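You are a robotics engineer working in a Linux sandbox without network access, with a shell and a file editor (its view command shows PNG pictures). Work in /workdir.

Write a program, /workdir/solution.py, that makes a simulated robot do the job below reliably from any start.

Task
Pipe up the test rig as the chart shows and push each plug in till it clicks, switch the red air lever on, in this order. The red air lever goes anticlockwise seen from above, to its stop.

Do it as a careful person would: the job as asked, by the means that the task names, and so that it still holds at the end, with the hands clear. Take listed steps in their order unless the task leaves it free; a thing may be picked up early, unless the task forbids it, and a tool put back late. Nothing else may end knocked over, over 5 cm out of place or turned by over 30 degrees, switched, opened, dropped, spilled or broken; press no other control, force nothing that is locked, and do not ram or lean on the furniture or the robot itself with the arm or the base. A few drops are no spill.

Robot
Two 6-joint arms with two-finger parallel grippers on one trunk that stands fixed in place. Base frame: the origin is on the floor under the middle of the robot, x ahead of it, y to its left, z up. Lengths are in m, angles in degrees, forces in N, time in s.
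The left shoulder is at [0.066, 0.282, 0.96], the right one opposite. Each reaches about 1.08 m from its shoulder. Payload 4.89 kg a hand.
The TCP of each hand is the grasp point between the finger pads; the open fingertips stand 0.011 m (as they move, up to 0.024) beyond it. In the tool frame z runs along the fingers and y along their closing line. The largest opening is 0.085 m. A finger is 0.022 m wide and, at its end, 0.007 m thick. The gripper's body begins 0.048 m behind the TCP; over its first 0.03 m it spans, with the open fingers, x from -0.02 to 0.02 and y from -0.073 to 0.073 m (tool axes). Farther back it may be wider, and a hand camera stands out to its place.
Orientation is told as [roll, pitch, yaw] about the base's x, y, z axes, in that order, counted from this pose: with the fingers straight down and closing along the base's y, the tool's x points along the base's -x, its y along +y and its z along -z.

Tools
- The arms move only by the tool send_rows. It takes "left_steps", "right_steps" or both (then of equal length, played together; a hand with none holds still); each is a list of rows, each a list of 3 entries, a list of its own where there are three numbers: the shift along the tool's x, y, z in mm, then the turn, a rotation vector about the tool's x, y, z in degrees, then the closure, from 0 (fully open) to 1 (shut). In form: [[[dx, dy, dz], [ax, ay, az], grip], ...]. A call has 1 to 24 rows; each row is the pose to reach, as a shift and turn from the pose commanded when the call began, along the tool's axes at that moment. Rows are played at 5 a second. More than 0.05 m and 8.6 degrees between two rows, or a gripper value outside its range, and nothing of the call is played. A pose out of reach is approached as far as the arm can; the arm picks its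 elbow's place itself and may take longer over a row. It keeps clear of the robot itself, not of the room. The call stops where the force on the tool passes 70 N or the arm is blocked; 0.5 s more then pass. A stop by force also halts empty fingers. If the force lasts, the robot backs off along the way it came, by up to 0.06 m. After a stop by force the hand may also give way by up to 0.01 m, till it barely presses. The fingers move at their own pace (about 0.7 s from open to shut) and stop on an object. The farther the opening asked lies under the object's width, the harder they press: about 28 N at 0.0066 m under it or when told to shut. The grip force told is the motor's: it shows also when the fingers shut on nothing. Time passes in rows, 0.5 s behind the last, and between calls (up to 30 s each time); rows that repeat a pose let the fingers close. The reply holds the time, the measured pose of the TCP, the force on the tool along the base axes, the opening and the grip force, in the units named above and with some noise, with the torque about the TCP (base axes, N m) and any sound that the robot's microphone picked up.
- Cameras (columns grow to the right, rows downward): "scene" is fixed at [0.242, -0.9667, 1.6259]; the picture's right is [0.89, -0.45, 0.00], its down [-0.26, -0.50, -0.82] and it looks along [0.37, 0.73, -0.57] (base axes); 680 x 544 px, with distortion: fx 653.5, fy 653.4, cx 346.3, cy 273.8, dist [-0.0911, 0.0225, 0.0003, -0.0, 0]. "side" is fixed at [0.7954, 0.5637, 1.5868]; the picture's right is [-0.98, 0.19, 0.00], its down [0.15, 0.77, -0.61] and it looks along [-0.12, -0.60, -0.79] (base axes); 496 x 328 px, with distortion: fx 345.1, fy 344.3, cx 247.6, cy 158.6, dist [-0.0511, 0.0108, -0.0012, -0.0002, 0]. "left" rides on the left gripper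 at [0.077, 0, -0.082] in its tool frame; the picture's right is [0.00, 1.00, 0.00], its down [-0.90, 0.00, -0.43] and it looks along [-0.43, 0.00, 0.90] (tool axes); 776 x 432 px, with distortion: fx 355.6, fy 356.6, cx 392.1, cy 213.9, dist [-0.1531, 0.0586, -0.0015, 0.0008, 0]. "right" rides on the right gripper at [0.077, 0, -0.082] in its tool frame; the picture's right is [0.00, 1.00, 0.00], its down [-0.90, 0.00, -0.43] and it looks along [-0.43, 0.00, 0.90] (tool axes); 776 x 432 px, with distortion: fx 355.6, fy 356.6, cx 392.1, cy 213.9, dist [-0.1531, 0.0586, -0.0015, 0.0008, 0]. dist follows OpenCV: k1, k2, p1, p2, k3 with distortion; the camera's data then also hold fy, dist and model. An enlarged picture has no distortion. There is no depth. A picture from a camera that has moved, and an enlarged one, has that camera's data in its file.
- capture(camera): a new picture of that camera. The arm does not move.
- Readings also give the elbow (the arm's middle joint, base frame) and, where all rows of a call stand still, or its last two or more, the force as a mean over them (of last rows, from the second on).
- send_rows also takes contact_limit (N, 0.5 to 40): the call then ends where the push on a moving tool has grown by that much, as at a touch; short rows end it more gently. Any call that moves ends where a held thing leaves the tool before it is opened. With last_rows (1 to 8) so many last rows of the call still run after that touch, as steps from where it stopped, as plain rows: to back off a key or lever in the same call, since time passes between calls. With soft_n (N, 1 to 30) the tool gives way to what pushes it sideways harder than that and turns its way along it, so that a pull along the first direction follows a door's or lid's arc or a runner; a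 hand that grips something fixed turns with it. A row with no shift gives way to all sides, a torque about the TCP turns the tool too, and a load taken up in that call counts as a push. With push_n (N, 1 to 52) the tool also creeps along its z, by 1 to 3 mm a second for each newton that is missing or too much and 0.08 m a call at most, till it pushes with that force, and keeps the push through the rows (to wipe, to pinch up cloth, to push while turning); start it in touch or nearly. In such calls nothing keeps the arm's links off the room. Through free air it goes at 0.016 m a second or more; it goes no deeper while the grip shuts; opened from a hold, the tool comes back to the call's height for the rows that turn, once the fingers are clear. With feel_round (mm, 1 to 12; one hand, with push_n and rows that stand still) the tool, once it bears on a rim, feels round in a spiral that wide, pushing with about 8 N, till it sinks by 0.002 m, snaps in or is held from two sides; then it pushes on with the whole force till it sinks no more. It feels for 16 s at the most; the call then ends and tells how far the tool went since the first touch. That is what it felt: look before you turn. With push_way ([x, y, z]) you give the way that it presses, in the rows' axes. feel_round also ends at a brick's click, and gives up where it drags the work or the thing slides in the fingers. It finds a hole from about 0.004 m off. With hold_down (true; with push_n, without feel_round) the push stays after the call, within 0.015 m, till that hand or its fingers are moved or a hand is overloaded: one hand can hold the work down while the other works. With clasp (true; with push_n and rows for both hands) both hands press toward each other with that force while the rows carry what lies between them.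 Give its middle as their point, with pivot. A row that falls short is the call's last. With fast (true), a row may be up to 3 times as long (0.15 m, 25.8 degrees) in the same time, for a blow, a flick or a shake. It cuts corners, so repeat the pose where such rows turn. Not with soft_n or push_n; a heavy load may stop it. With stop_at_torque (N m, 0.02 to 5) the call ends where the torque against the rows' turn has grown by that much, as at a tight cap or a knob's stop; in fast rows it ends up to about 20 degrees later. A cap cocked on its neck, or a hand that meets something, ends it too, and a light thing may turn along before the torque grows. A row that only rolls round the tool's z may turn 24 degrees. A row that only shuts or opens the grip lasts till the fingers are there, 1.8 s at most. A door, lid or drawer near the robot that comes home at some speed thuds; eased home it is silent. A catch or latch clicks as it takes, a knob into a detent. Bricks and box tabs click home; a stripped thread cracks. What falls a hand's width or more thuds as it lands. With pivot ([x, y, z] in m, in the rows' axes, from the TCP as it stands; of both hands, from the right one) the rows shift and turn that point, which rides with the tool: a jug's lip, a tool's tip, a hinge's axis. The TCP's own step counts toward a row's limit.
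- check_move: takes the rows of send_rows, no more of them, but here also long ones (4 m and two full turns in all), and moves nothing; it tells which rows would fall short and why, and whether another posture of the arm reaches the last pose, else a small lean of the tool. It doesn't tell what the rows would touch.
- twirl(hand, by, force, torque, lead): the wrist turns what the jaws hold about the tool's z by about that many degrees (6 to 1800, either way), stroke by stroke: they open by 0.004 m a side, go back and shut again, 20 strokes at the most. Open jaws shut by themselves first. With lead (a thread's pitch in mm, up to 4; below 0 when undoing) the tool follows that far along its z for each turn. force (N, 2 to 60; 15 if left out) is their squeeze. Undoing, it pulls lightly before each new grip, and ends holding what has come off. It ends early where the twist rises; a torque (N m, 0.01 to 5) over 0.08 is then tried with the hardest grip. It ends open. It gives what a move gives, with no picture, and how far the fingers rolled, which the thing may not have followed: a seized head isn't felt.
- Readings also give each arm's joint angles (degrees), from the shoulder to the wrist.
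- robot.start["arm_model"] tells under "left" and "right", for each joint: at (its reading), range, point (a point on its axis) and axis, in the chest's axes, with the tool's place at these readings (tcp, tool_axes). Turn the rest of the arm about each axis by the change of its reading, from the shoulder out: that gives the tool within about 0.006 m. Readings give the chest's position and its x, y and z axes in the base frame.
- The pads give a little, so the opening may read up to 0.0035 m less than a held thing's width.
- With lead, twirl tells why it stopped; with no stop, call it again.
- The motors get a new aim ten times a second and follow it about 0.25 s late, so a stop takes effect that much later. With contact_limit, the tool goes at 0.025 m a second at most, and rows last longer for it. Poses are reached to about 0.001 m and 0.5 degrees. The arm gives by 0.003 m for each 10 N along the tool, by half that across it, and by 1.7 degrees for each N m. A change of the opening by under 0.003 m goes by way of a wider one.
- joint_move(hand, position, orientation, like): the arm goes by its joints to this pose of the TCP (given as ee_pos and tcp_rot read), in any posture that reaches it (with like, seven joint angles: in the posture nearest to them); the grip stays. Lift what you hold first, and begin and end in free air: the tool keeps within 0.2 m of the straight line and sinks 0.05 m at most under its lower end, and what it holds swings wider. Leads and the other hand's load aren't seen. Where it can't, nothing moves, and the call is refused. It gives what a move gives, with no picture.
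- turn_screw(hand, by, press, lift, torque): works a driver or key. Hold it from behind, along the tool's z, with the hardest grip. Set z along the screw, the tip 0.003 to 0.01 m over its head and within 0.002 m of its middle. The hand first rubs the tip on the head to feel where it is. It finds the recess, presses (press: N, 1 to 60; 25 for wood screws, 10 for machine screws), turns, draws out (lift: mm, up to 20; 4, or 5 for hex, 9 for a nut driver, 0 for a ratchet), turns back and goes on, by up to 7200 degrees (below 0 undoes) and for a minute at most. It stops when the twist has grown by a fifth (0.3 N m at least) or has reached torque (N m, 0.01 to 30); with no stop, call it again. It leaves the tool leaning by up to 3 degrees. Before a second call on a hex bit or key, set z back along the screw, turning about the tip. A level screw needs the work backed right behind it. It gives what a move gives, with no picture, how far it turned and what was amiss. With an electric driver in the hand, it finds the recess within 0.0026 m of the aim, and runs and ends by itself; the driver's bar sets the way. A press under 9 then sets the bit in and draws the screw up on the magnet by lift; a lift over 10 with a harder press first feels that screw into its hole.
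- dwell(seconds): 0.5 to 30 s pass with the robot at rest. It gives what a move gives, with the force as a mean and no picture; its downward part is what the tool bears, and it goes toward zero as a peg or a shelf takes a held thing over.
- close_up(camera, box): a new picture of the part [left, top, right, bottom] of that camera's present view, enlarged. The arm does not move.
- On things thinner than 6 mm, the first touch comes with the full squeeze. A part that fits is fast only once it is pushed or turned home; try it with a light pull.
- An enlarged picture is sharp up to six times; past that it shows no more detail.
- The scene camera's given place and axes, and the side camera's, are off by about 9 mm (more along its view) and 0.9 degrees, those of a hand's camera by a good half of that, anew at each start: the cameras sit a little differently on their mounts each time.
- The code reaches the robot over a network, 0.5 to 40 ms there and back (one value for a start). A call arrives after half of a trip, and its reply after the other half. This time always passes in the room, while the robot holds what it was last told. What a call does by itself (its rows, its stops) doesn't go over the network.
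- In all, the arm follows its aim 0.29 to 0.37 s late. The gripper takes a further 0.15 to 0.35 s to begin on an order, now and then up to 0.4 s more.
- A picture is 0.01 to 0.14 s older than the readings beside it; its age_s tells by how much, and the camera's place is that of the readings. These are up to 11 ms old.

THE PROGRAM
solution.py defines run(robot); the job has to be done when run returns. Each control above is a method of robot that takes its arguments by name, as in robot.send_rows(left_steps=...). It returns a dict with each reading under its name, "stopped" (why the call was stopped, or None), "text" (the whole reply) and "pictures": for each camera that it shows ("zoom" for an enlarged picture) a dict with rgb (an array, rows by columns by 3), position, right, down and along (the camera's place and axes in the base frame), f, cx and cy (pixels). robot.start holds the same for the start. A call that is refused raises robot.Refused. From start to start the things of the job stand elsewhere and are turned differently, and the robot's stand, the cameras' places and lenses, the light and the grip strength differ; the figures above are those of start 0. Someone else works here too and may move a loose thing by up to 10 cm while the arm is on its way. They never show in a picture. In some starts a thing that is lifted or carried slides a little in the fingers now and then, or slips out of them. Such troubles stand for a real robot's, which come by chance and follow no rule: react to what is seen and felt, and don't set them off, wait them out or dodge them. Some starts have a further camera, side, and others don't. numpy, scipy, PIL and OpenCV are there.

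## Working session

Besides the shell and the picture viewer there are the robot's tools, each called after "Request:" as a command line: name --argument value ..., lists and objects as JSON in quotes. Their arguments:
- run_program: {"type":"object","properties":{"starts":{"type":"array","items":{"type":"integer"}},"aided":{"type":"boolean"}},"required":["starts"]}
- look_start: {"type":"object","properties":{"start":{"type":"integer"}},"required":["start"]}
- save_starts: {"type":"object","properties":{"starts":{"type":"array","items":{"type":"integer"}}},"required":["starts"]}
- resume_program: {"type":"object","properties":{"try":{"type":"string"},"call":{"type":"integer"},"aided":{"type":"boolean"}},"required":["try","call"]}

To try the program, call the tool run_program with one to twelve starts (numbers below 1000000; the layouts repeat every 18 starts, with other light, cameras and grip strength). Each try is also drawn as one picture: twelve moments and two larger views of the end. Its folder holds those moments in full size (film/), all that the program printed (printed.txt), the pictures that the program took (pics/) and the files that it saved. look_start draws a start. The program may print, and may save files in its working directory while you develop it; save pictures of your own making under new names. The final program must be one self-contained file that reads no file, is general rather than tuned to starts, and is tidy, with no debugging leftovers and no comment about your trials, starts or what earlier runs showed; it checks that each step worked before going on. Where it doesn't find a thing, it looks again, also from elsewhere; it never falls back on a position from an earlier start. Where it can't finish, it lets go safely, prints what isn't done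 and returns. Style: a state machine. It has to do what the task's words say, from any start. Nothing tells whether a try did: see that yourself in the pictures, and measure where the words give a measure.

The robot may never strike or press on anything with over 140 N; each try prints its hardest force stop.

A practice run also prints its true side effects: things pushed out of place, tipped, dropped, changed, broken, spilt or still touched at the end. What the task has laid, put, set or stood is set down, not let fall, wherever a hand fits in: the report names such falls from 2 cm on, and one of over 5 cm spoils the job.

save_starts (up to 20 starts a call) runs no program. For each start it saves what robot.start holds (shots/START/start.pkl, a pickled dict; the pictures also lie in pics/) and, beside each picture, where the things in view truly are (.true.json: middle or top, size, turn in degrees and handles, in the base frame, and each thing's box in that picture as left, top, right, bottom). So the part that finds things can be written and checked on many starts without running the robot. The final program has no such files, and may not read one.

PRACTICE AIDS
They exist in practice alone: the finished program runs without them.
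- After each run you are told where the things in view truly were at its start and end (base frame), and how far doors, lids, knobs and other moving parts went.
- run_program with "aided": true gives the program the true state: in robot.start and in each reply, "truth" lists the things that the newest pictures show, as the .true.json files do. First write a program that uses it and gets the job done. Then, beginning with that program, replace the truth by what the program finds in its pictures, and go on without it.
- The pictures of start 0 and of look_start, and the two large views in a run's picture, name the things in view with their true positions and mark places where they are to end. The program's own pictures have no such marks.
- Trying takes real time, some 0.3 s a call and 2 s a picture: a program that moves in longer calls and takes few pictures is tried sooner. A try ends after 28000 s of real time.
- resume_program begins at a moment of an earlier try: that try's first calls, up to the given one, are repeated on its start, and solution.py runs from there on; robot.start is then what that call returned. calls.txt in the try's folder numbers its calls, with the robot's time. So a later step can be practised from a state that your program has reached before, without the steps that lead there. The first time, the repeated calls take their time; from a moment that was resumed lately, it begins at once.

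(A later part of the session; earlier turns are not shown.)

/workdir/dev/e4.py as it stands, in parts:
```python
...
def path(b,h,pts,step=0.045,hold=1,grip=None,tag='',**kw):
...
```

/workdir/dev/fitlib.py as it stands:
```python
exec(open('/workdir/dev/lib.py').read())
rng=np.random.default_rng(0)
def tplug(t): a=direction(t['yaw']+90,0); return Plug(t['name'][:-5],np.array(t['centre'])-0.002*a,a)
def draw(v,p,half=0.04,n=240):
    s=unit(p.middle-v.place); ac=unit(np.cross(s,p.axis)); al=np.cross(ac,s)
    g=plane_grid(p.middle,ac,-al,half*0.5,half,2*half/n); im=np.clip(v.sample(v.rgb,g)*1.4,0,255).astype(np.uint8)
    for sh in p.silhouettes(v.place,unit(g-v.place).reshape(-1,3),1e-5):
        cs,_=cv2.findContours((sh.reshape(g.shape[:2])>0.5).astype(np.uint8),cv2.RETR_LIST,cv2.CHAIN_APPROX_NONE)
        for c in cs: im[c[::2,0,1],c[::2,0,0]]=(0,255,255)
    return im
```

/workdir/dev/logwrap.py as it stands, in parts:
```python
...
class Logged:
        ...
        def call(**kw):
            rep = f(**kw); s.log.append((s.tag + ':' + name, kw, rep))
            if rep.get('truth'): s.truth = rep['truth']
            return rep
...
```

View /workdir/runs/018_start223/film.png

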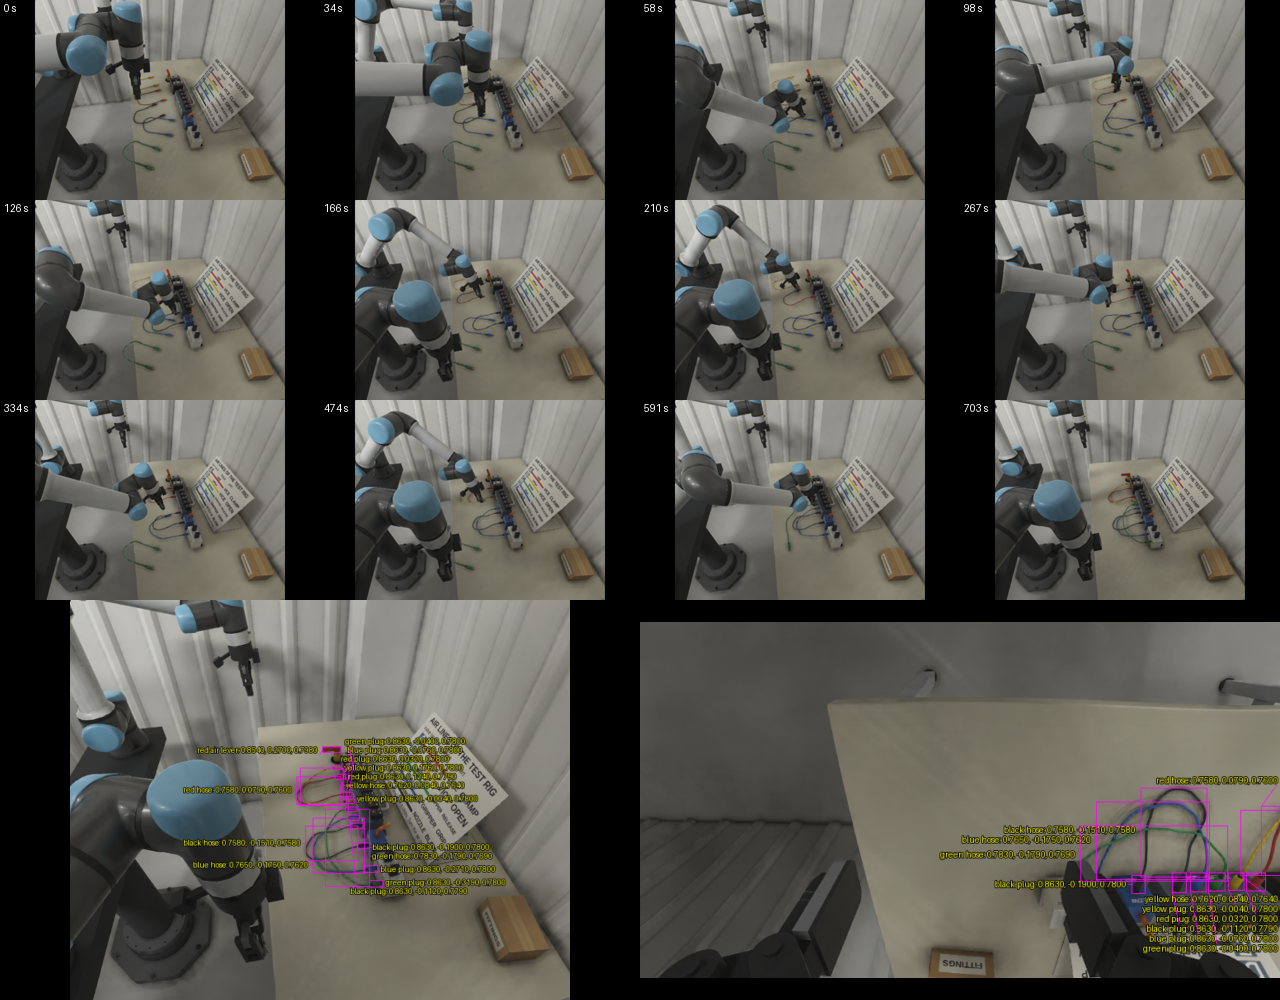

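```bash
cd /workdir; cat > solution.py <<'E'
def run(robot):
    s = robot.start
    print({k: v for k, v in s.items() if k.startswith('right') or k in ('t', 'stopped', 'heard')})
E
python - <<'E'
import glob,os,cv2,numpy as np
run='/workdir/runs/018_start223'
calls=[l.split() for l in open(run+'/calls.txt')]
pics=sorted(f for f in glob.glob(run+'/pics/*.png') if not os.path.basename(f).startswith('000'))
shots=[int(c[0]) for c in calls if c[3] in('capture','close_up')]
at=dict(zip(shots,pics))
ims=[cv2.imread(at[c]) for c in (188,192,196,207,211,215)]
ims=[cv2.convertScaleAbs(im,alpha=200/np.percentile(im,85)) for im in ims]
cv2.imwrite('/workdir/tmp/s.png',np.vstack([np.hstack(ims[i:i+2]) for i in range(0,6,2)]))
E
```

```text
(no output)
```

Request:
resume_program --try "018_start223" --call 199

```text
start 223: the program ran to its end; ended at 341 s after 0 calls; force stops 1, the hardest at 109 N; side effects: ar black hose is still touched; ar blue hose is still touched; picture: runs/019_start223/film.png
truly, at the start (base frame, m): yellow hose middle [0.654, 0.247, 0.743]; yellow plug middle [0.747, 0.324, 0.746], turned -78.0 degrees; yellow plug middle [0.771, 0.216, 0.746], turned -78.0 degrees; red hose middle [0.681, 0.079, 0.743]; red plug middle [0.775, 0.153, 0.746], turned -79.0 degrees; red plug middle [0.796, 0.045, 0.746], turned -79.0 degrees; black hose middle [0.644, -0.073, 0.744]; black plug middle [0.728, 0.013, 0.746], turned -71.0 degrees; black plug middle [0.764, -0.091, 0.746], turned -72.0 degrees; blue hose middle [0.696, -0.15, 0.743]; blue plug middle [0.816, -0.137, 0.746], turned -111.0 degrees; blue plug middle [0.777, -0.24, 0.746], turned -111.0 degrees; green hose middle [0.574, -0.306, 0.74]; green plug middle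 [0.694, -0.312, 0.746], turned -120.0 degrees; green plug middle [0.64, -0.407, 0.746], turned -120.0 degrees; red air lever middle [0.88, 0.296, 0.798], turned to 0.0 degrees (shut 0.0, open 90.0)
truly, at the end (base frame, m): yellow hose middle [0.654, 0.247, 0.743]; yellow plug middle [0.747, 0.324, 0.746], turned -78.0 degrees; yellow plug middle [0.771, 0.216, 0.746], turned -78.0 degrees; red hose middle [0.758, 0.076, 0.76]; red plug middle [0.863, 0.124, 0.779], turned -90.0 degrees; red plug middle [0.863, 0.032, 0.78], turned -90.0 degrees; black hose middle [0.759, -0.152, 0.757]; black plug middle [0.863, -0.112, 0.779], turned -90.0 degrees; black plug middle [0.863, -0.19, 0.78], turned -90.0 degrees; blue hose middle [0.74, -0.203, 0.751]; blue plug middle [0.803, -0.069, 0.748], turned -51.0 degrees; blue plug middle [0.863, -0.271, 0.779], turned -89.0 degrees; green hose middle [0.574, -0.306, 0.74]; green plug middle [0.694, -0.312, 0.746], turned -120.0 degrees; green plug middle [0.64, -0.407, 0.746], turned -120.0 degrees; red air lever middle [0.88, 0.296, 0.798], turned to 0.0 degrees (shut 0.0, open 90.0)
truly, parts that move: red air lever turns from 0 (shut) to 90 (open) degrees: 0 at the start, 0 to 0 on the way, 0 at the end
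{'stopped': 'stopped in row 1 (right hand): the force on the tool passed its limit at 109 N (the readings are from after the stop); the commanded pose is now the measured one', 't': 341.0, 'right_ee_pos': [0.7856, -0.0973, 0.7732], 'right_tcp_rot': [0.7, -20.5, 10.8], 'right_contact_force': [-0.4, 0.1, 0.7], 'right_mean force': [-1.14, 0.55, 3.78], 'right_ft_torque': [0.04, 0.03, -0.01], 'right_gripper_width': 0.0094, 'right_gripper_force': 0.0, 'right_joint angles': [14.5, 49.3, 0.0, 84.7, 154.5, 90.6, 3.4], 'right_elbow': [0.3705, -0.3303, 1.2391], "right joints allow a turn about the tool's z of": [170.0, -170.0]}
```

View /workdir/tmp/s.png

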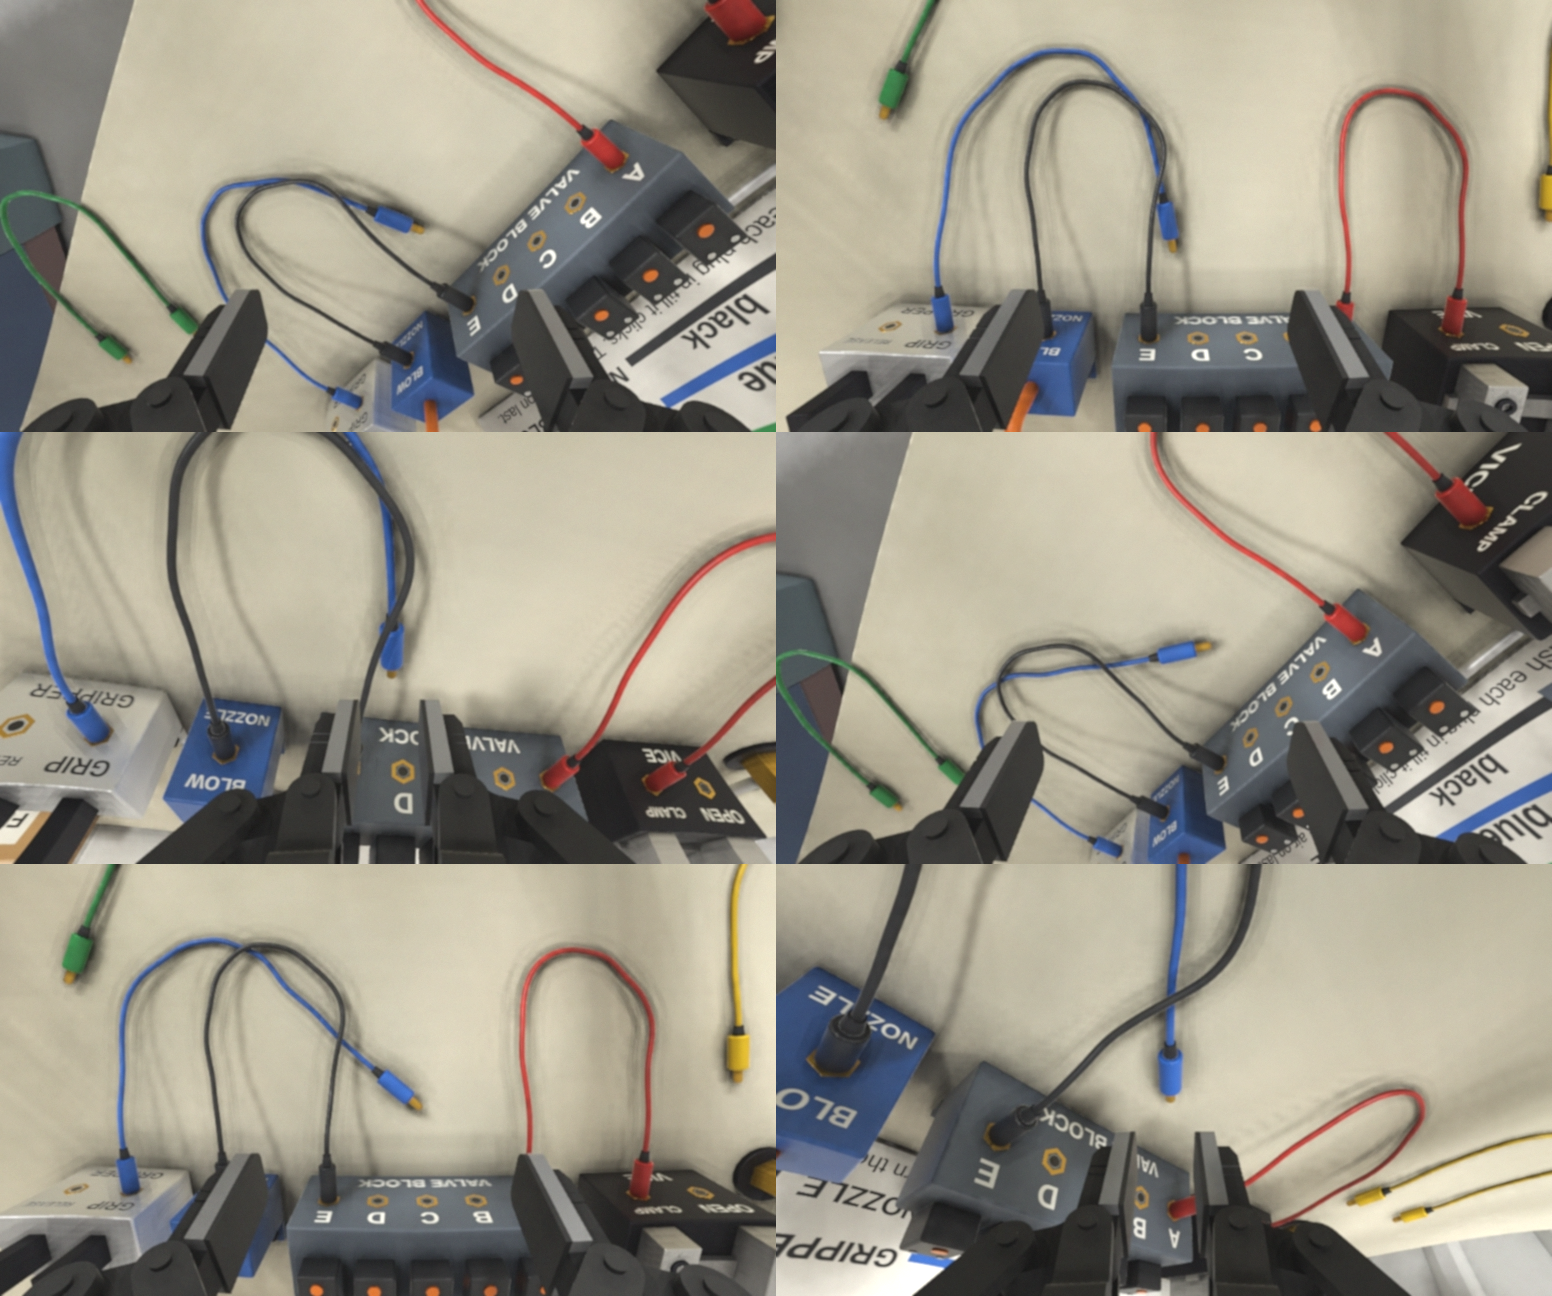

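Request:
resume_program --try "018_start223" --call 198

```text
start 223: the program ran to its end; ended at 340 s after 0 calls; force stops 0; side effects: ar black hose is still touched; picture: runs/020_start223/film.png
truly, at the start (base frame, m): yellow hose middle [0.654, 0.247, 0.743]; yellow plug middle [0.747, 0.324, 0.746], turned -78.0 degrees; yellow plug middle [0.771, 0.216, 0.746], turned -78.0 degrees; red hose middle [0.681, 0.079, 0.743]; red plug middle [0.775, 0.153, 0.746], turned -79.0 degrees; red plug middle [0.796, 0.045, 0.746], turned -79.0 degrees; black hose middle [0.644, -0.073, 0.744]; black plug middle [0.728, 0.013, 0.746], turned -71.0 degrees; black plug middle [0.764, -0.091, 0.746], turned -72.0 degrees; blue hose middle [0.696, -0.15, 0.743]; blue plug middle [0.816, -0.137, 0.746], turned -111.0 degrees; blue plug middle [0.777, -0.24, 0.746], turned -111.0 degrees; green hose middle [0.574, -0.306, 0.74]; green plug middle [0.694, -0.312, 0.746], turned -120.0 degrees; green plug middle [0.64, -0.407, 0.746], turned -120.0 degrees; red air lever middle [0.88, 0.296, 0.798], turned to 0.0 degrees (shut 0.0, open 90.0)
truly, at the end (base frame, m): yellow hose middle [0.654, 0.247, 0.743]; yellow plug middle [0.747, 0.324, 0.746], turned -78.0 degrees; yellow plug middle [0.771, 0.216, 0.746], turned -78.0 degrees; red hose middle [0.758, 0.076, 0.76]; red plug middle [0.863, 0.124, 0.779], turned -90.0 degrees; red plug middle [0.863, 0.032, 0.78], turned -90.0 degrees; black hose middle [0.762, -0.156, 0.756]; black plug middle [0.863, -0.112, 0.779], turned -90.0 degrees; black plug middle [0.863, -0.19, 0.78], turned -90.0 degrees; blue hose middle [0.732, -0.206, 0.751]; blue plug middle [0.798, -0.094, 0.747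], turned -72.0 degrees; blue plug middle [0.863, -0.271, 0.779], turned -89.0 degrees; green hose middle [0.574, -0.306, 0.74]; green plug middle [0.694, -0.312, 0.746], turned -120.0 degrees; green plug middle [0.64, -0.407, 0.746], turned -120.0 degrees; red air lever middle [0.88, 0.296, 0.798], turned to 0.0 degrees (shut 0.0, open 90.0)
truly, parts that move: red air lever turns from 0 (shut) to 90 (open) degrees: 0 at the start, 0 to 0 on the way, 0 at the end
{'stopped': None, 't': 339.9, 'right_ee_pos': [0.7842, -0.1015, 0.7682], 'right_tcp_rot': [0.0, -20.0, 11.0], 'right_contact_force': [0.7, -0.3, 1.5], 'right_ft_torque': [-0.03, -0.04, 0.02], 'right_gripper_width': 0.0216, 'right_gripper_force': 0.4, 'right_joint angles': [14.3, 49.6, 0.0, 84.7, 154.2, 91.1, 3.1], 'right_elbow': [0.3705, -0.3302, 1.2353], "right joints allow a turn about the tool's z of": [170.0, -170.0]}
```

```bash
cd /workdir; cat > solution.py <<'E'
def run(robot):
    def show(tag, r):
        print(tag, r['t'], r['right_ee_pos'], r['right_contact_force'], 'w', r['right_gripper_width'], 'g', r['right_gripper_force'], r['stopped'])
    robot.capture(camera='right')
    robot.close_up(camera='right', box=[260, 200, 520, 345])
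    for w in (0.0175, 0.014, 0.0105):
        show(w, robot.send_rows(right_steps=[[[0, 0, 0], [0, 0, 0], 1 - w / 0.085]]))
        robot.close_up(camera='right', box=[260, 250, 520, 395])
    show(0, robot.send_rows(right_steps=[[[0, 0, 0], [0, 0, 0], 1.0]]))
    robot.close_up(camera='right', box=[260, 250, 520, 395])
E
```

```text
(no output)
```

Request:
resume_program --try "018_start223" --call 198

```text
start 223: the program ran to its end; ended at 345 s after 10 calls; force stops 1, the hardest at 70 N; side effects: none; picture: runs/021_start223/film.png
truly, at the start (base frame, m): yellow hose middle [0.654, 0.247, 0.743]; yellow plug middle [0.747, 0.324, 0.746], turned -78.0 degrees; yellow plug middle [0.771, 0.216, 0.746], turned -78.0 degrees; red hose middle [0.681, 0.079, 0.743]; red plug middle [0.775, 0.153, 0.746], turned -79.0 degrees; red plug middle [0.796, 0.045, 0.746], turned -79.0 degrees; black hose middle [0.644, -0.073, 0.744]; black plug middle [0.728, 0.013, 0.746], turned -71.0 degrees; black plug middle [0.764, -0.091, 0.746], turned -72.0 degrees; blue hose middle [0.696, -0.15, 0.743]; blue plug middle [0.816, -0.137, 0.746], turned -111.0 degrees; blue plug middle [0.777, -0.24, 0.746], turned -111.0 degrees; green hose middle [0.574, -0.306, 0.74]; green plug middle [0.694, -0.312, 0.746], turned -120.0 degrees; green plug middle [0.64, -0.407, 0.746], turned -120.0 degrees; red air lever middle [0.88, 0.296, 0.798], turned to 0.0 degrees (shut 0.0, open 90.0)
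truly, at the end (base frame, m): yellow hose middle [0.654, 0.247, 0.743]; yellow plug middle [0.747, 0.324, 0.746], turned -78.0 degrees; yellow plug middle [0.771, 0.216, 0.746], turned -78.0 degrees; red hose middle [0.758, 0.076, 0.76]; red plug middle [0.863, 0.124, 0.779], turned -90.0 degrees; red plug middle [0.863, 0.032, 0.78], turned -90.0 degrees; black hose middle [0.758, -0.151, 0.759]; black plug middle [0.863, -0.112, 0.779], turned -91.0 degrees; black plug middle [0.863, -0.19, 0.78], turned -90.0 degrees; blue hose middle [0.747, -0.201, 0.751]; blue plug middle [0.829, -0.088, 0.747], turned -63.0 degrees; blue plug middle [0.863, -0.271, 0.779], turned -89.0 degrees; green hose middle [0.574, -0.306, 0.74]; green plug middle [0.694, -0.312, 0.746], turned -120.0 degrees; green plug middle [0.64, -0.407, 0.746], turned -120.0 degrees; red air lever middle [0.88, 0.296, 0.798], turned to 0.0 degrees (shut 0.0, open 90.0)
truly, parts that move: red air lever turns from 0 (shut) to 90 (open) degrees: 0 at the start, 0 to 0 on the way, 0 at the end
0.0175 341.4 [0.7842, -0.1016, 0.7683] [0.0, -0.8, 2.2] w 0.0178 g 0.1 None
0.014 342.6 [0.7843, -0.1017, 0.7681] [0.9, 0.3, 1.9] w 0.0149 g 4.5 None
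0.0105 343.7 [0.7843, -0.1016, 0.7683] [1.3, -0.8, 1.5] w 0.0138 g 13.7 None
0 344.7 [0.7848, -0.103, 0.7678] [0.9, -1.8, -0.6] w 0.0277 g 4.2 stopped in row 1 (right hand): the force on the tool passed its limit at 70 N (the readings are from after the stop); the commanded pose is now the measured one
```

```bash
cd /workdir; cp dev/final_b.txt solution.py; ls runs/021_start223/pics; python - <<'E'
import glob,os,cv2,numpy as np
pics=sorted(f for f in glob.glob('/workdir/runs/021_start223/pics/*.png'))[-6:]
print(pics)
ims=[cv2.resize(cv2.imread(f),(776,432)) for f in pics]
ims=[cv2.convertScaleAbs(im,alpha=220/np.percentile(im,95)) for im in ims]
cv2.imwrite('/workdir/tmp/s.png',np.vstack([np.hstack(ims[i:i+2]) for i in range(0,6,2)]))
E
```

```text
235_right.json
235_right.png
236_zoom.json
236_zoom.png
238_zoom.json
238_zoom.png
240_zoom.json
240_zoom.png
242_zoom.json
242_zoom.png
244_zoom.json
244_zoom.png
['/workdir/runs/021_start223/pics/235_right.png', '/workdir/runs/021_start223/pics/236_zoom.png', '/workdir/runs/021_start223/pics/238_zoom.png', '/workdir/runs/021_start223/pics/240_zoom.png', '/workdir/runs/021_start223/pics/242_zoom.png', '/workdir/runs/021_start223/pics/244_zoom.png']
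```

View /workdir/tmp/s.png

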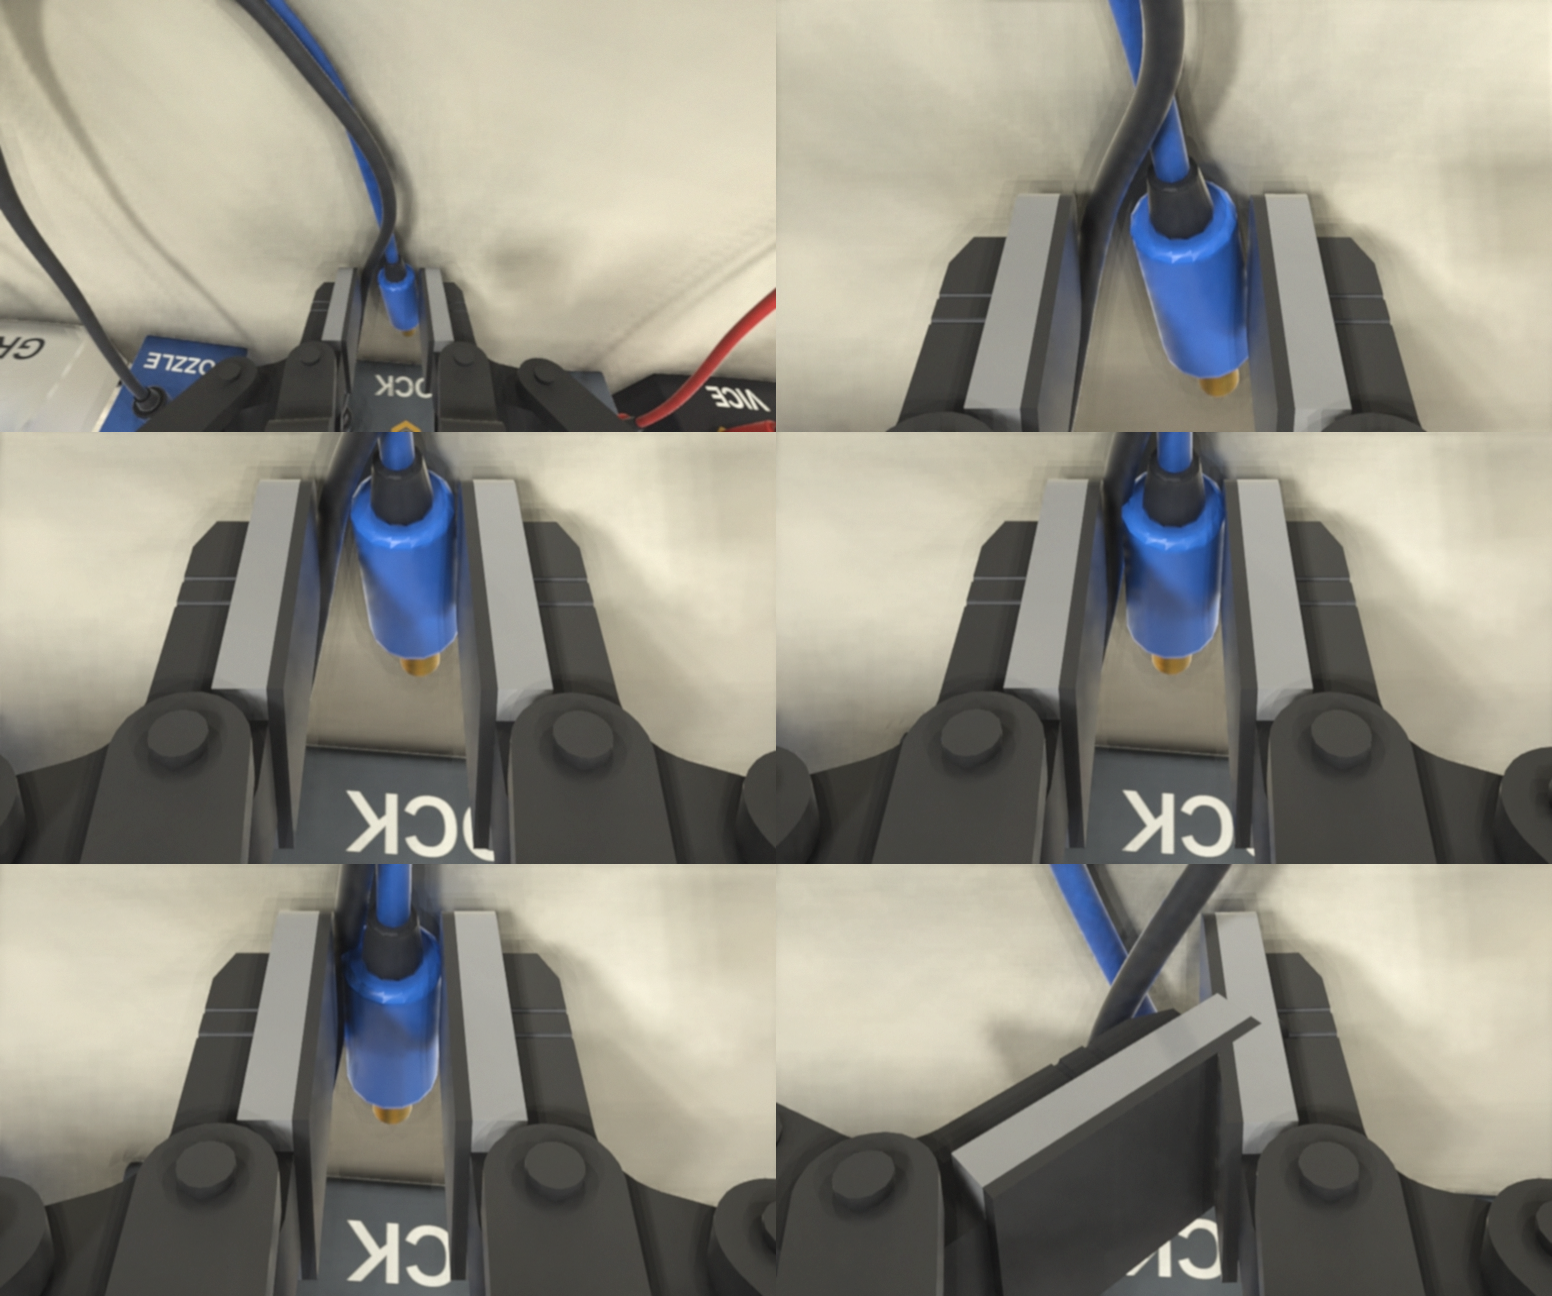

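```bash
cd /workdir; python - <<'E'
L=[l.split() for l in open('runs/018_start233/calls.txt')]
prev=0;out=[]
for l in L:
    t=float(l[1]); out.append(f"{l[0]}:{l[3][:4]}{'' if l[3]!='send_rows' else '%.1f'%(t-prev)}" + (' '+' '.join(l[4:]) if len(l)>4 else '')); prev=t
print(' '.join(out[205:410]))
E
cat > dev/shots.py <<'E'
import sys,glob,os,cv2,numpy as np
# shots.py run cols scale call...
run,cols,sc=sys.argv[1],int(sys.argv[2]),float(sys.argv[3])
calls=[l.split() for l in open(run+'/calls.txt')]
pics=sorted(f for f in glob.glob(run+'/pics/*.png') if not os.path.basename(f).startswith('000'))
at=dict(zip([int(c[0]) for c in calls if c[3] in('capture','close_up')],pics))
ims=[]
for c in map(int,sys.argv[4:]):
    im=cv2.resize(cv2.imread(at[c]),(776,432)); im=cv2.convertScaleAbs(im,alpha=200/np.percentile(im,85))
    im=cv2.resize(im,None,fx=sc,fy=sc,interpolation=cv2.INTER_AREA); cv2.putText(im,f'{c} {os.path.basename(at[c])}',(5,15),0,0.5,(0,0,255),1); ims.append(im)
while len(ims)%cols: ims.append(np.zeros_like(ims[0]))
cv2.imwrite('/workdir/tmp/s.png',np.vstack([np.hstack(ims[i:i+cols]) for i in range(0,len(ims),cols)]))
E
```

```text
206:send1.8 207:send2.1 208:send1.3 209:send1.4 210:send4.3 211:send2.7 212:capt 213:capt 214:send2.9 215:capt 216:capt 217:send3.7 218:capt 219:capt 220:send3.8 221:capt 222:capt 223:send4.0 224:capt 225:send4.6 226:capt 227:send3.2 228:capt 229:chec 230:send4.7 231:send1.1 232:capt 233:send3.1 234:send1.7 235:send1.3 236:clos 237:send6.7 238:clos 239:send4.2 240:send1.5 241:send1.3 242:send1.8 243:send2.1 244:send1.3 245:send2.3 246:send4.3 247:send2.7 248:capt 249:capt 250:send2.8 251:capt 252:capt 253:send3.6 254:capt 255:capt 256:send3.3 257:capt 258:capt 259:send2.8 260:capt 261:capt 262:send2.6 263:capt 264:capt 265:send5.2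 266:capt 267:send4.6 268:capt 269:send3.2 270:capt 271:send3.2 272:capt 273:capt 274:send3.0 275:capt 276:capt 277:send3.8 278:capt 279:capt 280:send3.6 281:capt 282:capt 283:send3.0 284:capt 285:capt 286:send2.5 287:capt 288:capt 289:send5.2 290:capt 291:send4.6 292:capt 293:send3.2 294:capt 295:send3.2 296:capt 297:capt 298:send3.1 299:capt 300:capt 301:send3.6 302:capt 303:capt 304:send3.4 305:capt 306:capt 307:send2.7 308:capt 309:capt 310:send2.5 311:capt 312:capt 313:send5.3 314:capt 315:send4.5 316:capt 317:send3.2 318:capt 319:send3.2 320:capt 321:capt 322:send4.0 323:capt 324:send4.5 325:capt 326:send3.1 327:capt 328:chec 329:send3.8 330:send1.1 331:capt 332:send3.2 333:send1.7 334:send1.4 335:clos 336:send14.1 337:send2.7 338:clos 339:send4.0 340:send1.5 341:send1.4 342:send1.7 343:send2.2 344:send1.3 345:send1.3 346:send4.3 347:send3.0 348:capt 349:capt 350:send4.0 351:capt 352:send4.5 353:capt 354:send3.1 355:capt 356:chec 357:send5.1 358:send1.2 359:capt 360:send3.1 361:send1.8 362:send1.3 363:clos 364:send7.4 365:clos 366:send4.0 367:send1.6 368:send1.3 369:send1.7 370:send2.4 371:send1.3 372:send1.3 373:send4.4 374:send2.7 375:capt 376:capt 377:send3.9 378:capt 379:send4.6 380:capt 381:send2.5 382:capt 383:send1.6 384:capt 385:capt 386:send4.4 387:capt 388:send4.5 389:capt 390:send3.1 391:capt 392:chec 393:send4.3 394:send1.2 395:capt 396:send3.2 397:send1.9 398:send1.0 399:send1.3 400:send2.9 401:send1.1 402:send1.4 403:send4.3 404:send3.1 405:capt 406:capt 407:send3.6 408:capt 409:send4.5 410:capt
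```

```bash
cd /workdir; python dev/shots.py runs/018_start233 2 1 248 249 251 252 254 257 266 270
```

```text
(no output)
```

View /workdir/tmp/s.png

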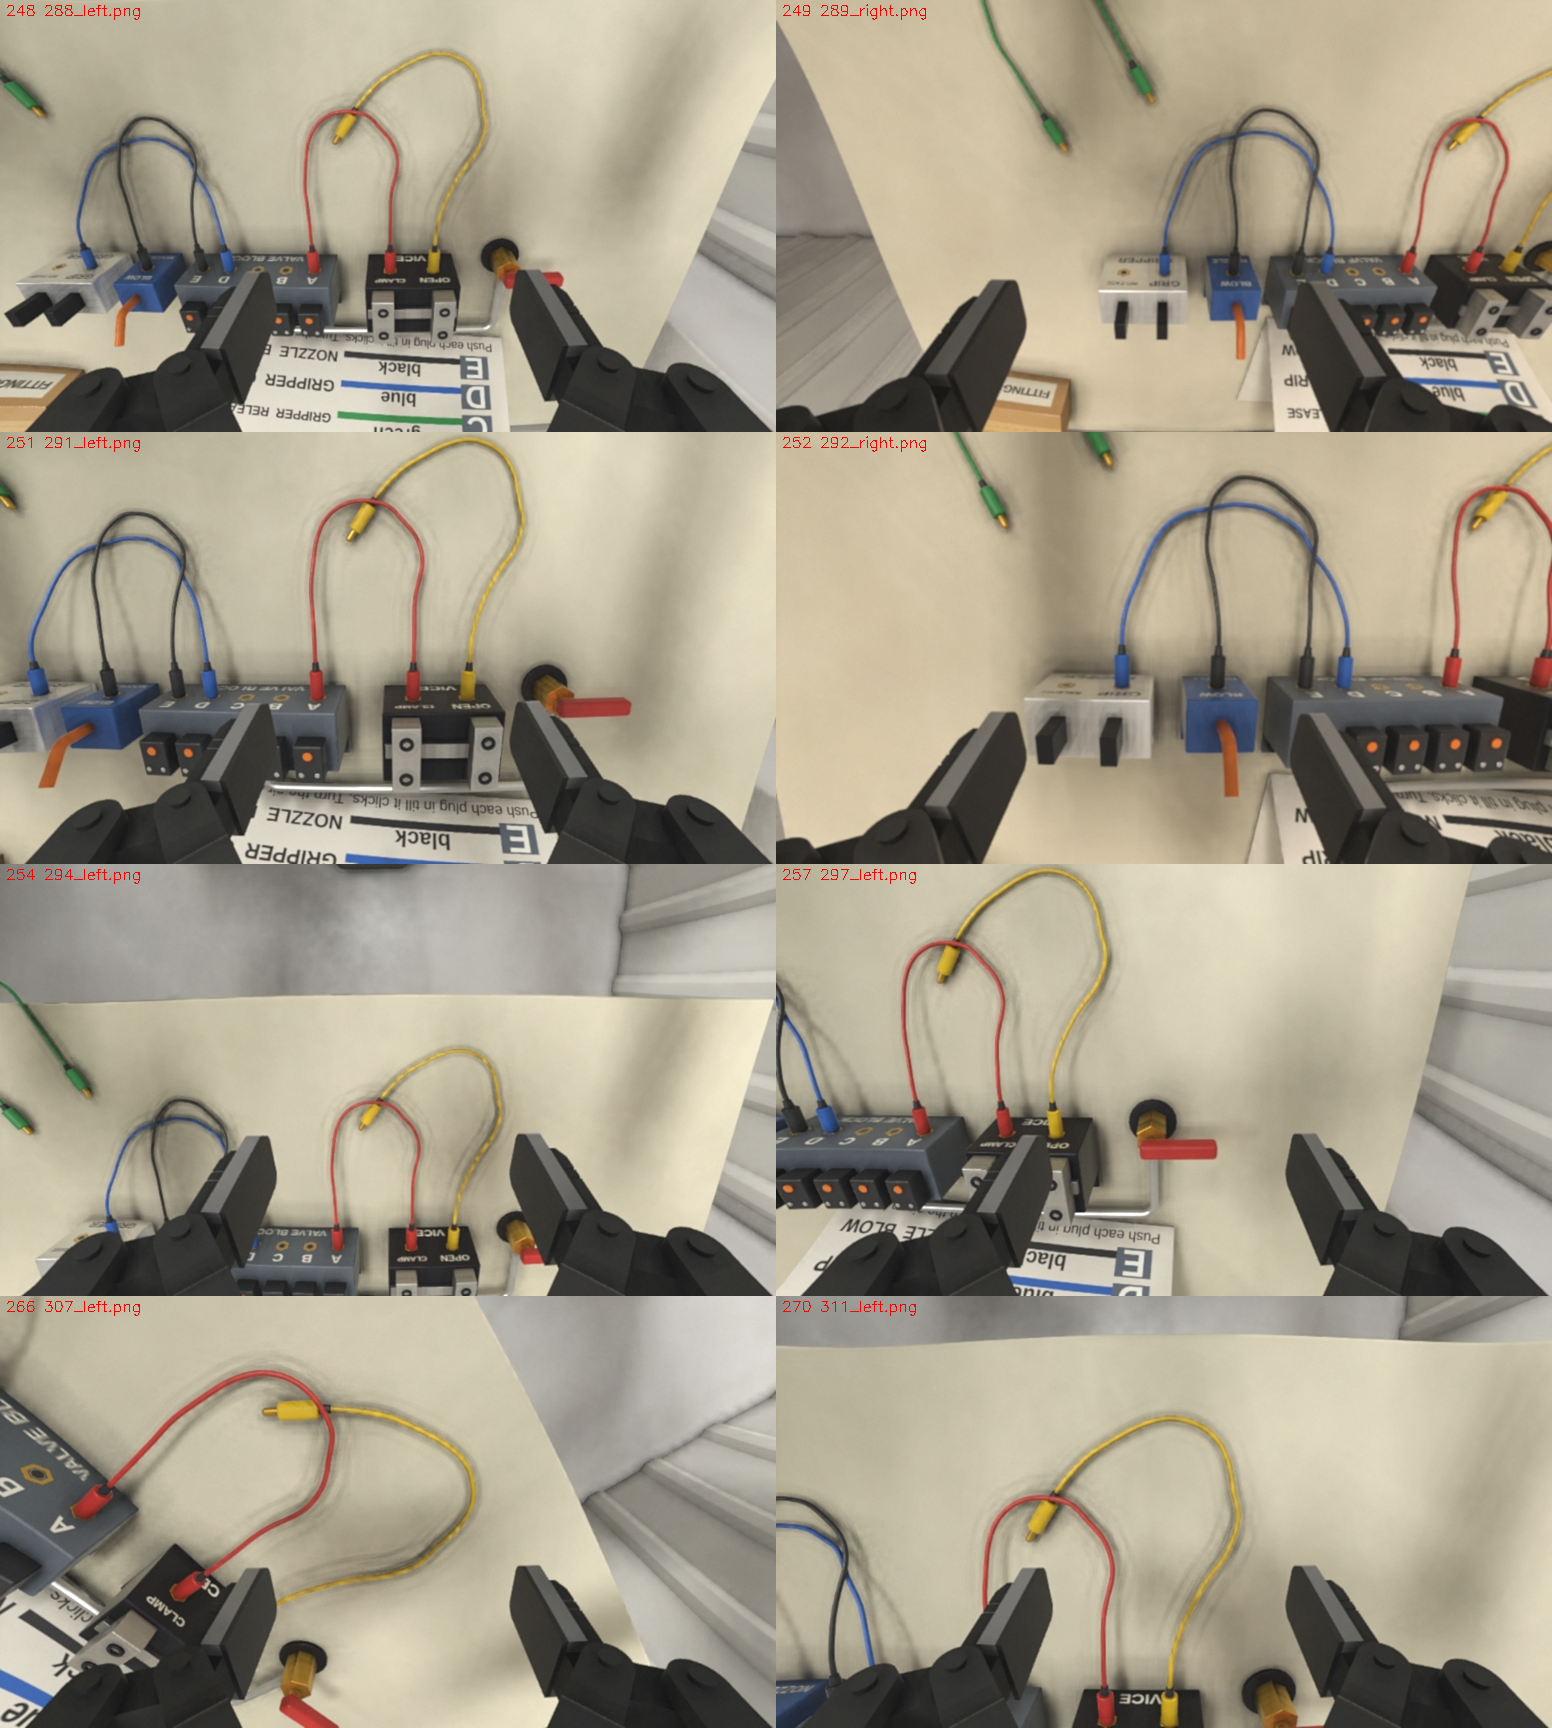

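```bash
cd /workdir; cat dev/offline.py; cat dev/regress.py; cat dev/lib.py; ls runs/*/log.pkl | wc -l; ls runs/*/log.pkl | tr '\n' ' '
```

```text
exec(open('/workdir/dev/lib.py').read())
import json,re
class Off:
    """a run of the final build, rebuilt from its pictures"""
    def __init__(s,run):
        s.run=run; d='runs/'+run; s.calls=[l.split() for l in open(d+'/calls.txt')]; s.names=[c[3] for c in s.calls]
        s.pics=sorted(f for f in glob.glob(d+'/pics/*.png') if not os.path.basename(f).startswith('000'))
        s.shots=[i for i,n in enumerate(s.names) if n in('capture','close_up')]
        s.mounts={h:np.zeros(6) for h in HANDS}; s.whites={h:np.ones(3) for h in HANDS}
        c='tmp/cal_'+run+'.pkl'
        if not os.path.exists(c):
            vs=[s.view(k) for k in range(14)]; views={h:[v for v in vs if v.hand==h] for h in HANDS}
            rows={h:longest_row(rings_in_pair(*views[h][:2]),0.006) for h in HANDS}
            rig,mounts=calibrate(views,rows); lever=find_lever(views['left'],rig) or find_lever(views['right'],rig)
            pickle.dump((rig.ports,mounts,{h:bench_white(views[h],rig) for h in HANDS},tuple(lever)),open(c,'wb'))
        ports,s.mounts,s.whites,lever=pickle.load(open(c,'rb')); s.rig=Rig(ports); s.lever=Lever(*lever)
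    def view(s,k):
        f=s.pics[k]; p=json.load(open(f[:-3]+'json')); p['rgb']=cv2.imread(f)[...,::-1]; h=f[:-4].split('_')[-1]
        C=np.array([p['right'],p['down'],p['along']]).T; M=np.array([[0,1,0],[-0.902,0,-0.432],[-0.432,0,0.902]]).T
        A=Rotation.from_matrix(C@M.T).as_matrix(); tool=Pose(np.array(p['position'])-A@CAMERA_PLACE,A)
        return View(p,h,tool,OPENING,s.mounts[h],s.whites[h])
    def cases(s):
        ev=[l for l in open('runs/'+s.run+'/printed.txt') if re.match('A \\w+ plug clicked|Shifting|Could not (take|bring|push)',l)]
        seated={}; out=[]; at=[i for i,n in enumerate(s.names) if n=='check_move' and s.names[i-1]=='capture']
        if len(ev)!=len(at): print(s.run,'events',len(ev),'looks',len(at))
        for i,e in zip(at,ev):
            k=s.shots.index(i-1); out.append(dict(run=s.run,call=i+1,ks=[k-2,k-1,k],event=e.strip(),seated=dict(seated)))
            m=re.match('A (\\w+) plug clicked into port (\\d)',e)
            if m: seated[int(m[2])]=m[1]
        return out
LINKS={'red':[7,8],'yellow':[6,9],'green':[0,5],'blue':[1,4],'black':[2,3]}
if __name__=='__main__':
    runs=sorted(r for r in os.listdir('runs') if r[:3] in sys.argv[1].split(','))[int(sys.argv[2])::2]; res=[]
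    for run in runs:
        O=Off(run)
        for c in O.cases():
            if not c['event'].startswith('Shifting'): continue
            b=Bench(O.rig,O.lever); b.seated=c['seated']; vs=[O.view(k).leave_out(b.lever_parts) for k in c['ks']]
            T=nearest_to_rays(np.array([v.told.place for v in vs]),np.array([v.told.axes[:,2] for v in vs]))[0]
            col=c['event'].split()[2]; near=find_plugs(col,vs,b.grid(T,0.05,0.05,0.001),b.has_room,0.25)
            if not near: print('none',c); continue
            p=min(near,key=lambda p:distance(p.middle,T)); hose=trace_hose(p,vs,O.rig,0.15); th=obstacles_round(p,hose,vs,O.rig)
            free=[q for q in LINKS[col] if q not in b.seated]
            c.update(plug=tuple(p),hose=hose,things=th,port=min(free,key=lambda q:distance(O.rig.ports[q],p.middle))); res.append(c)
    pickle.dump(res,open('tmp/cases_%s_%s.pkl'%(sys.argv[1],sys.argv[2]),'wb')); print(len(res))
# regress.py PART COLOURS [first run] : find_plugs on logged overviews and inspections
exec(open('/workdir/dev/fitlib.py').read())
np.set_printoptions(linewidth=200,suppress=True)
cols=sys.argv[2].split(','); S={'CHOOSE':[],'INSPECT':[]}
def tp(t): a=direction(t['yaw']+90,t['tilt']-90); return Plug(t['name'][:-5],np.array(t['centre'])-0.002*a,a)
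for run in [r for r in sorted(os.listdir('runs')) if r>=(sys.argv[3:] or ['007'])[0]][int(sys.argv[1])::2]:
    L=Log(run); rig=L.rig
    if not L.d['lever']: continue
    b=Bench(rig,Lever(*L.d['lever'][:2])); sts=[n for n in L.d['notes'] if n[1]=='state']; last=None
    for n,m in zip(sts,sts[1:]):
        tag=n[2][0]
        if tag not in S: continue
        its=[it for it in L.items if n[0]<=it['i']<m[0]][:2 if tag=='CHOOSE' else 3]
        if not its or not its[0]['truth']: continue
        T={(t['name'],*t['centre']):tp(t) for it in its for t in it['truth'] if 'plug' in t['name']}.values()
        b.seated={int(distance(rig.ports,p.middle).argmin()):p.colour for p in T if p.middle[2]>0.775 and p.middle[0]>0.85}
        loose=[p for p in T if not(p.middle[2]>0.775 and p.middle[0]>0.85)]
        if tag=='INSPECT':
            P=Plug(*n[2][3]); cs=[c for c in cols if c==P.colour]; grid=b.grid(P.middle,0.05,0.05,0.001); loose=[p for p in loose if np.abs(p.middle-P.middle)[:2].max()<0.045]
        else: cs=[c for c in cols if any(p.colour==c for p in loose)]; grid=b.grid(rig.point(-0.15, 0, 0), rig.half_length + 0.35, 0.2, 0.002)
        if not cs: continue
        vs=[L.view(it).leave_out(b.lever_parts) for it in its]
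        for c in cs:
            ps=find_plugs(c,vs,grid,b.has_room,0.45)
            for q in [q for q in loose if q.colour==c]:
                near=[p for p in ps if distance(p.middle,q.middle)<0.012]
                if not near: print('MISS',run,n[0],tag,c,q.middle.round(3),round(likeness(q,vs),2),[round(float(v.sample(v.clear,q.middle)),1) for v in vs]); continue
                p=near[0]; S[tag].append([(p.middle-q.middle)@q.axis*1000,(p.middle-q.middle)@np.cross(UP,q.axis)*1000,(p.middle-q.middle)[2]*1000,wrapped(p.heading-q.heading),likeness(p,vs)])
            for p in ps:
                if min(distance(p.middle,q.middle) for q in T if q.colour==c)>=0.012: print('GHOST',run,n[0],tag,c,p.middle.round(3),round(likeness(p,vs),2))
for k,E in S.items():
    E=np.array(E); print(k,len(E),E.mean(0).round(2),E.std(0).round(2),np.abs(E).max(0).round(1),np.sort(E[:,4])[:4].round(2))
import pickle, glob, sys, os, time
os.chdir('/workdir')
for _f in sorted(glob.glob('src/*.py')): exec(compile(open(_f).read(), _f, 'exec'))
def dec(p):
    p=dict(p)
    if isinstance(p['rgb'],bytes): p['rgb']=cv2.imdecode(np.frombuffer(p['rgb'],np.uint8),1)
    return p
class Log:
    def __init__(s,run):
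        s.d=pickle.load(open(f'runs/{run}/log.pkl','rb')); s.log=s.d['log']; s.mounts=s.d['mounts']
        s.rig=Rig(s.d['ports']) if s.d.get('ports') is not None else None
        s.items=[]; last=s.log[0][2]
        for i,(tag,kw,rep) in enumerate(s.log):
            if 'left_ee_pos' in rep: last=rep
            if i and rep.get('pictures'):
                for c,p in rep['pictures'].items():
                    s.items.append(dict(i=i,tag=tag.split(':')[0],zoom=c=='zoom',hand=kw.get('camera',c),pic=p,read=last,truth=rep.get('truth')))
        s.white=s.d.get('white') or {h:np.ones(3) for h in HANDS}
        if not s.d.get('white'):
            vs=s.views('cal'); s.white={h:bench_white([v for v in vs if v.hand==h],s.rig) for h in HANDS}
    def view(s,it):
        h=it['hand']; r=it['read']
        v=View(dec(it['pic']),h,Pose(np.array(r[h+'_ee_pos']),tool_axes(*r[h+'_tcp_rot'])),r[h+'_gripper_width'],s.mounts[h],s.white[h]); v.truth=it['truth']; v.tag=it['tag']; v.i=it['i']; return v
    def views(s,*tags): return [s.view(it) for it in s.items if it['tag'] in tags]
def sheet(ims,cols,out='tmp/s.png',W=None,labels=None):
    ims=[np.clip(np.asarray(i),0,255).astype(np.uint8) for i in ims]
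    ims=[np.dstack([i]*3) if i.ndim==2 else i for i in ims]
    if W: ims=[cv2.resize(i,None,fx=W/i.shape[1],fy=W/i.shape[1],interpolation=cv2.INTER_AREA) for i in ims]
    w=max(i.shape[1] for i in ims)+2; h=max(i.shape[0] for i in ims)+2
    S=np.zeros((h*((len(ims)+cols-1)//cols),w*cols,3),np.uint8)
    for k,i in enumerate(ims):
        S[k//cols*h:k//cols*h+i.shape[0],k%cols*w:k%cols*w+i.shape[1]]=i
        if labels: cv2.putText(S,str(labels[k]),(k%cols*w+4,k//cols*h+14),0,0.45,(255,0,255),1)
    cv2.imwrite(out,S[...,::-1])
R6=['006_start%d'%k for k in (4,5,6,7,8,10,11,13,14,15,16,17)]
64
runs/002_start0/log.pkl runs/003_start0/log.pkl runs/004_start1/log.pkl runs/004_start15/log.pkl runs/004_start2/log.pkl runs/004_start29/log.pkl runs/004_start48/log.pkl runs/004_start8/log.pkl runs/005_start0/log.pkl runs/005_start1/log.pkl runs/005_start12/log.pkl runs/005_start2/log.pkl runs/005_start3/log.pkl runs/005_start9/log.pkl runs/006_start10/log.pkl runs/006_start11/log.pkl runs/006_start13/log.pkl runs/006_start14/log.pkl runs/006_start15/log.pkl runs/006_start16/log.pkl runs/006_start17/log.pkl runs/006_start4/log.pkl runs/006_start5/log.pkl runs/006_start6/log.pkl runs/006_start7/log.pkl runs/006_start8/log.pkl runs/007_start0/log.pkl runs/007_start10/log.pkl runs/007_start4/log.pkl runs/008_start19/log.pkl runs/008_start20/log.pkl runs/008_start21/log.pkl runs/008_start23/log.pkl runs/008_start24/log.pkl runs/008_start25/log.pkl runs/008_start26/log.pkl runs/008_start27/log.pkl runs/008_start31/log.pkl runs/008_start33/log.pkl runs/008_start34/log.pkl runs/008_start35/log.pkl runs/009_start22/log.pkl runs/009_start28/log.pkl runs/009_start30/log.pkl runs/009_start32/log.pkl runs/009_start36/log.pkl runs/009_start37/log.pkl runs/009_start38/log.pkl runs/009_start39/log.pkl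 runs/009_start41/log.pkl runs/009_start42/log.pkl runs/009_start45/log.pkl runs/009_start47/log.pkl runs/010_start32/log.pkl runs/010_start39/log.pkl runs/010_start42/log.pkl runs/010_start43/log.pkl runs/013_start128/log.pkl runs/014_start128/log.pkl runs/015_start128/log.pkl runs/016_start22/log.pkl runs/016_start39/log.pkl runs/016_start42/log.pkl runs/016_start48/log.pkl 
```

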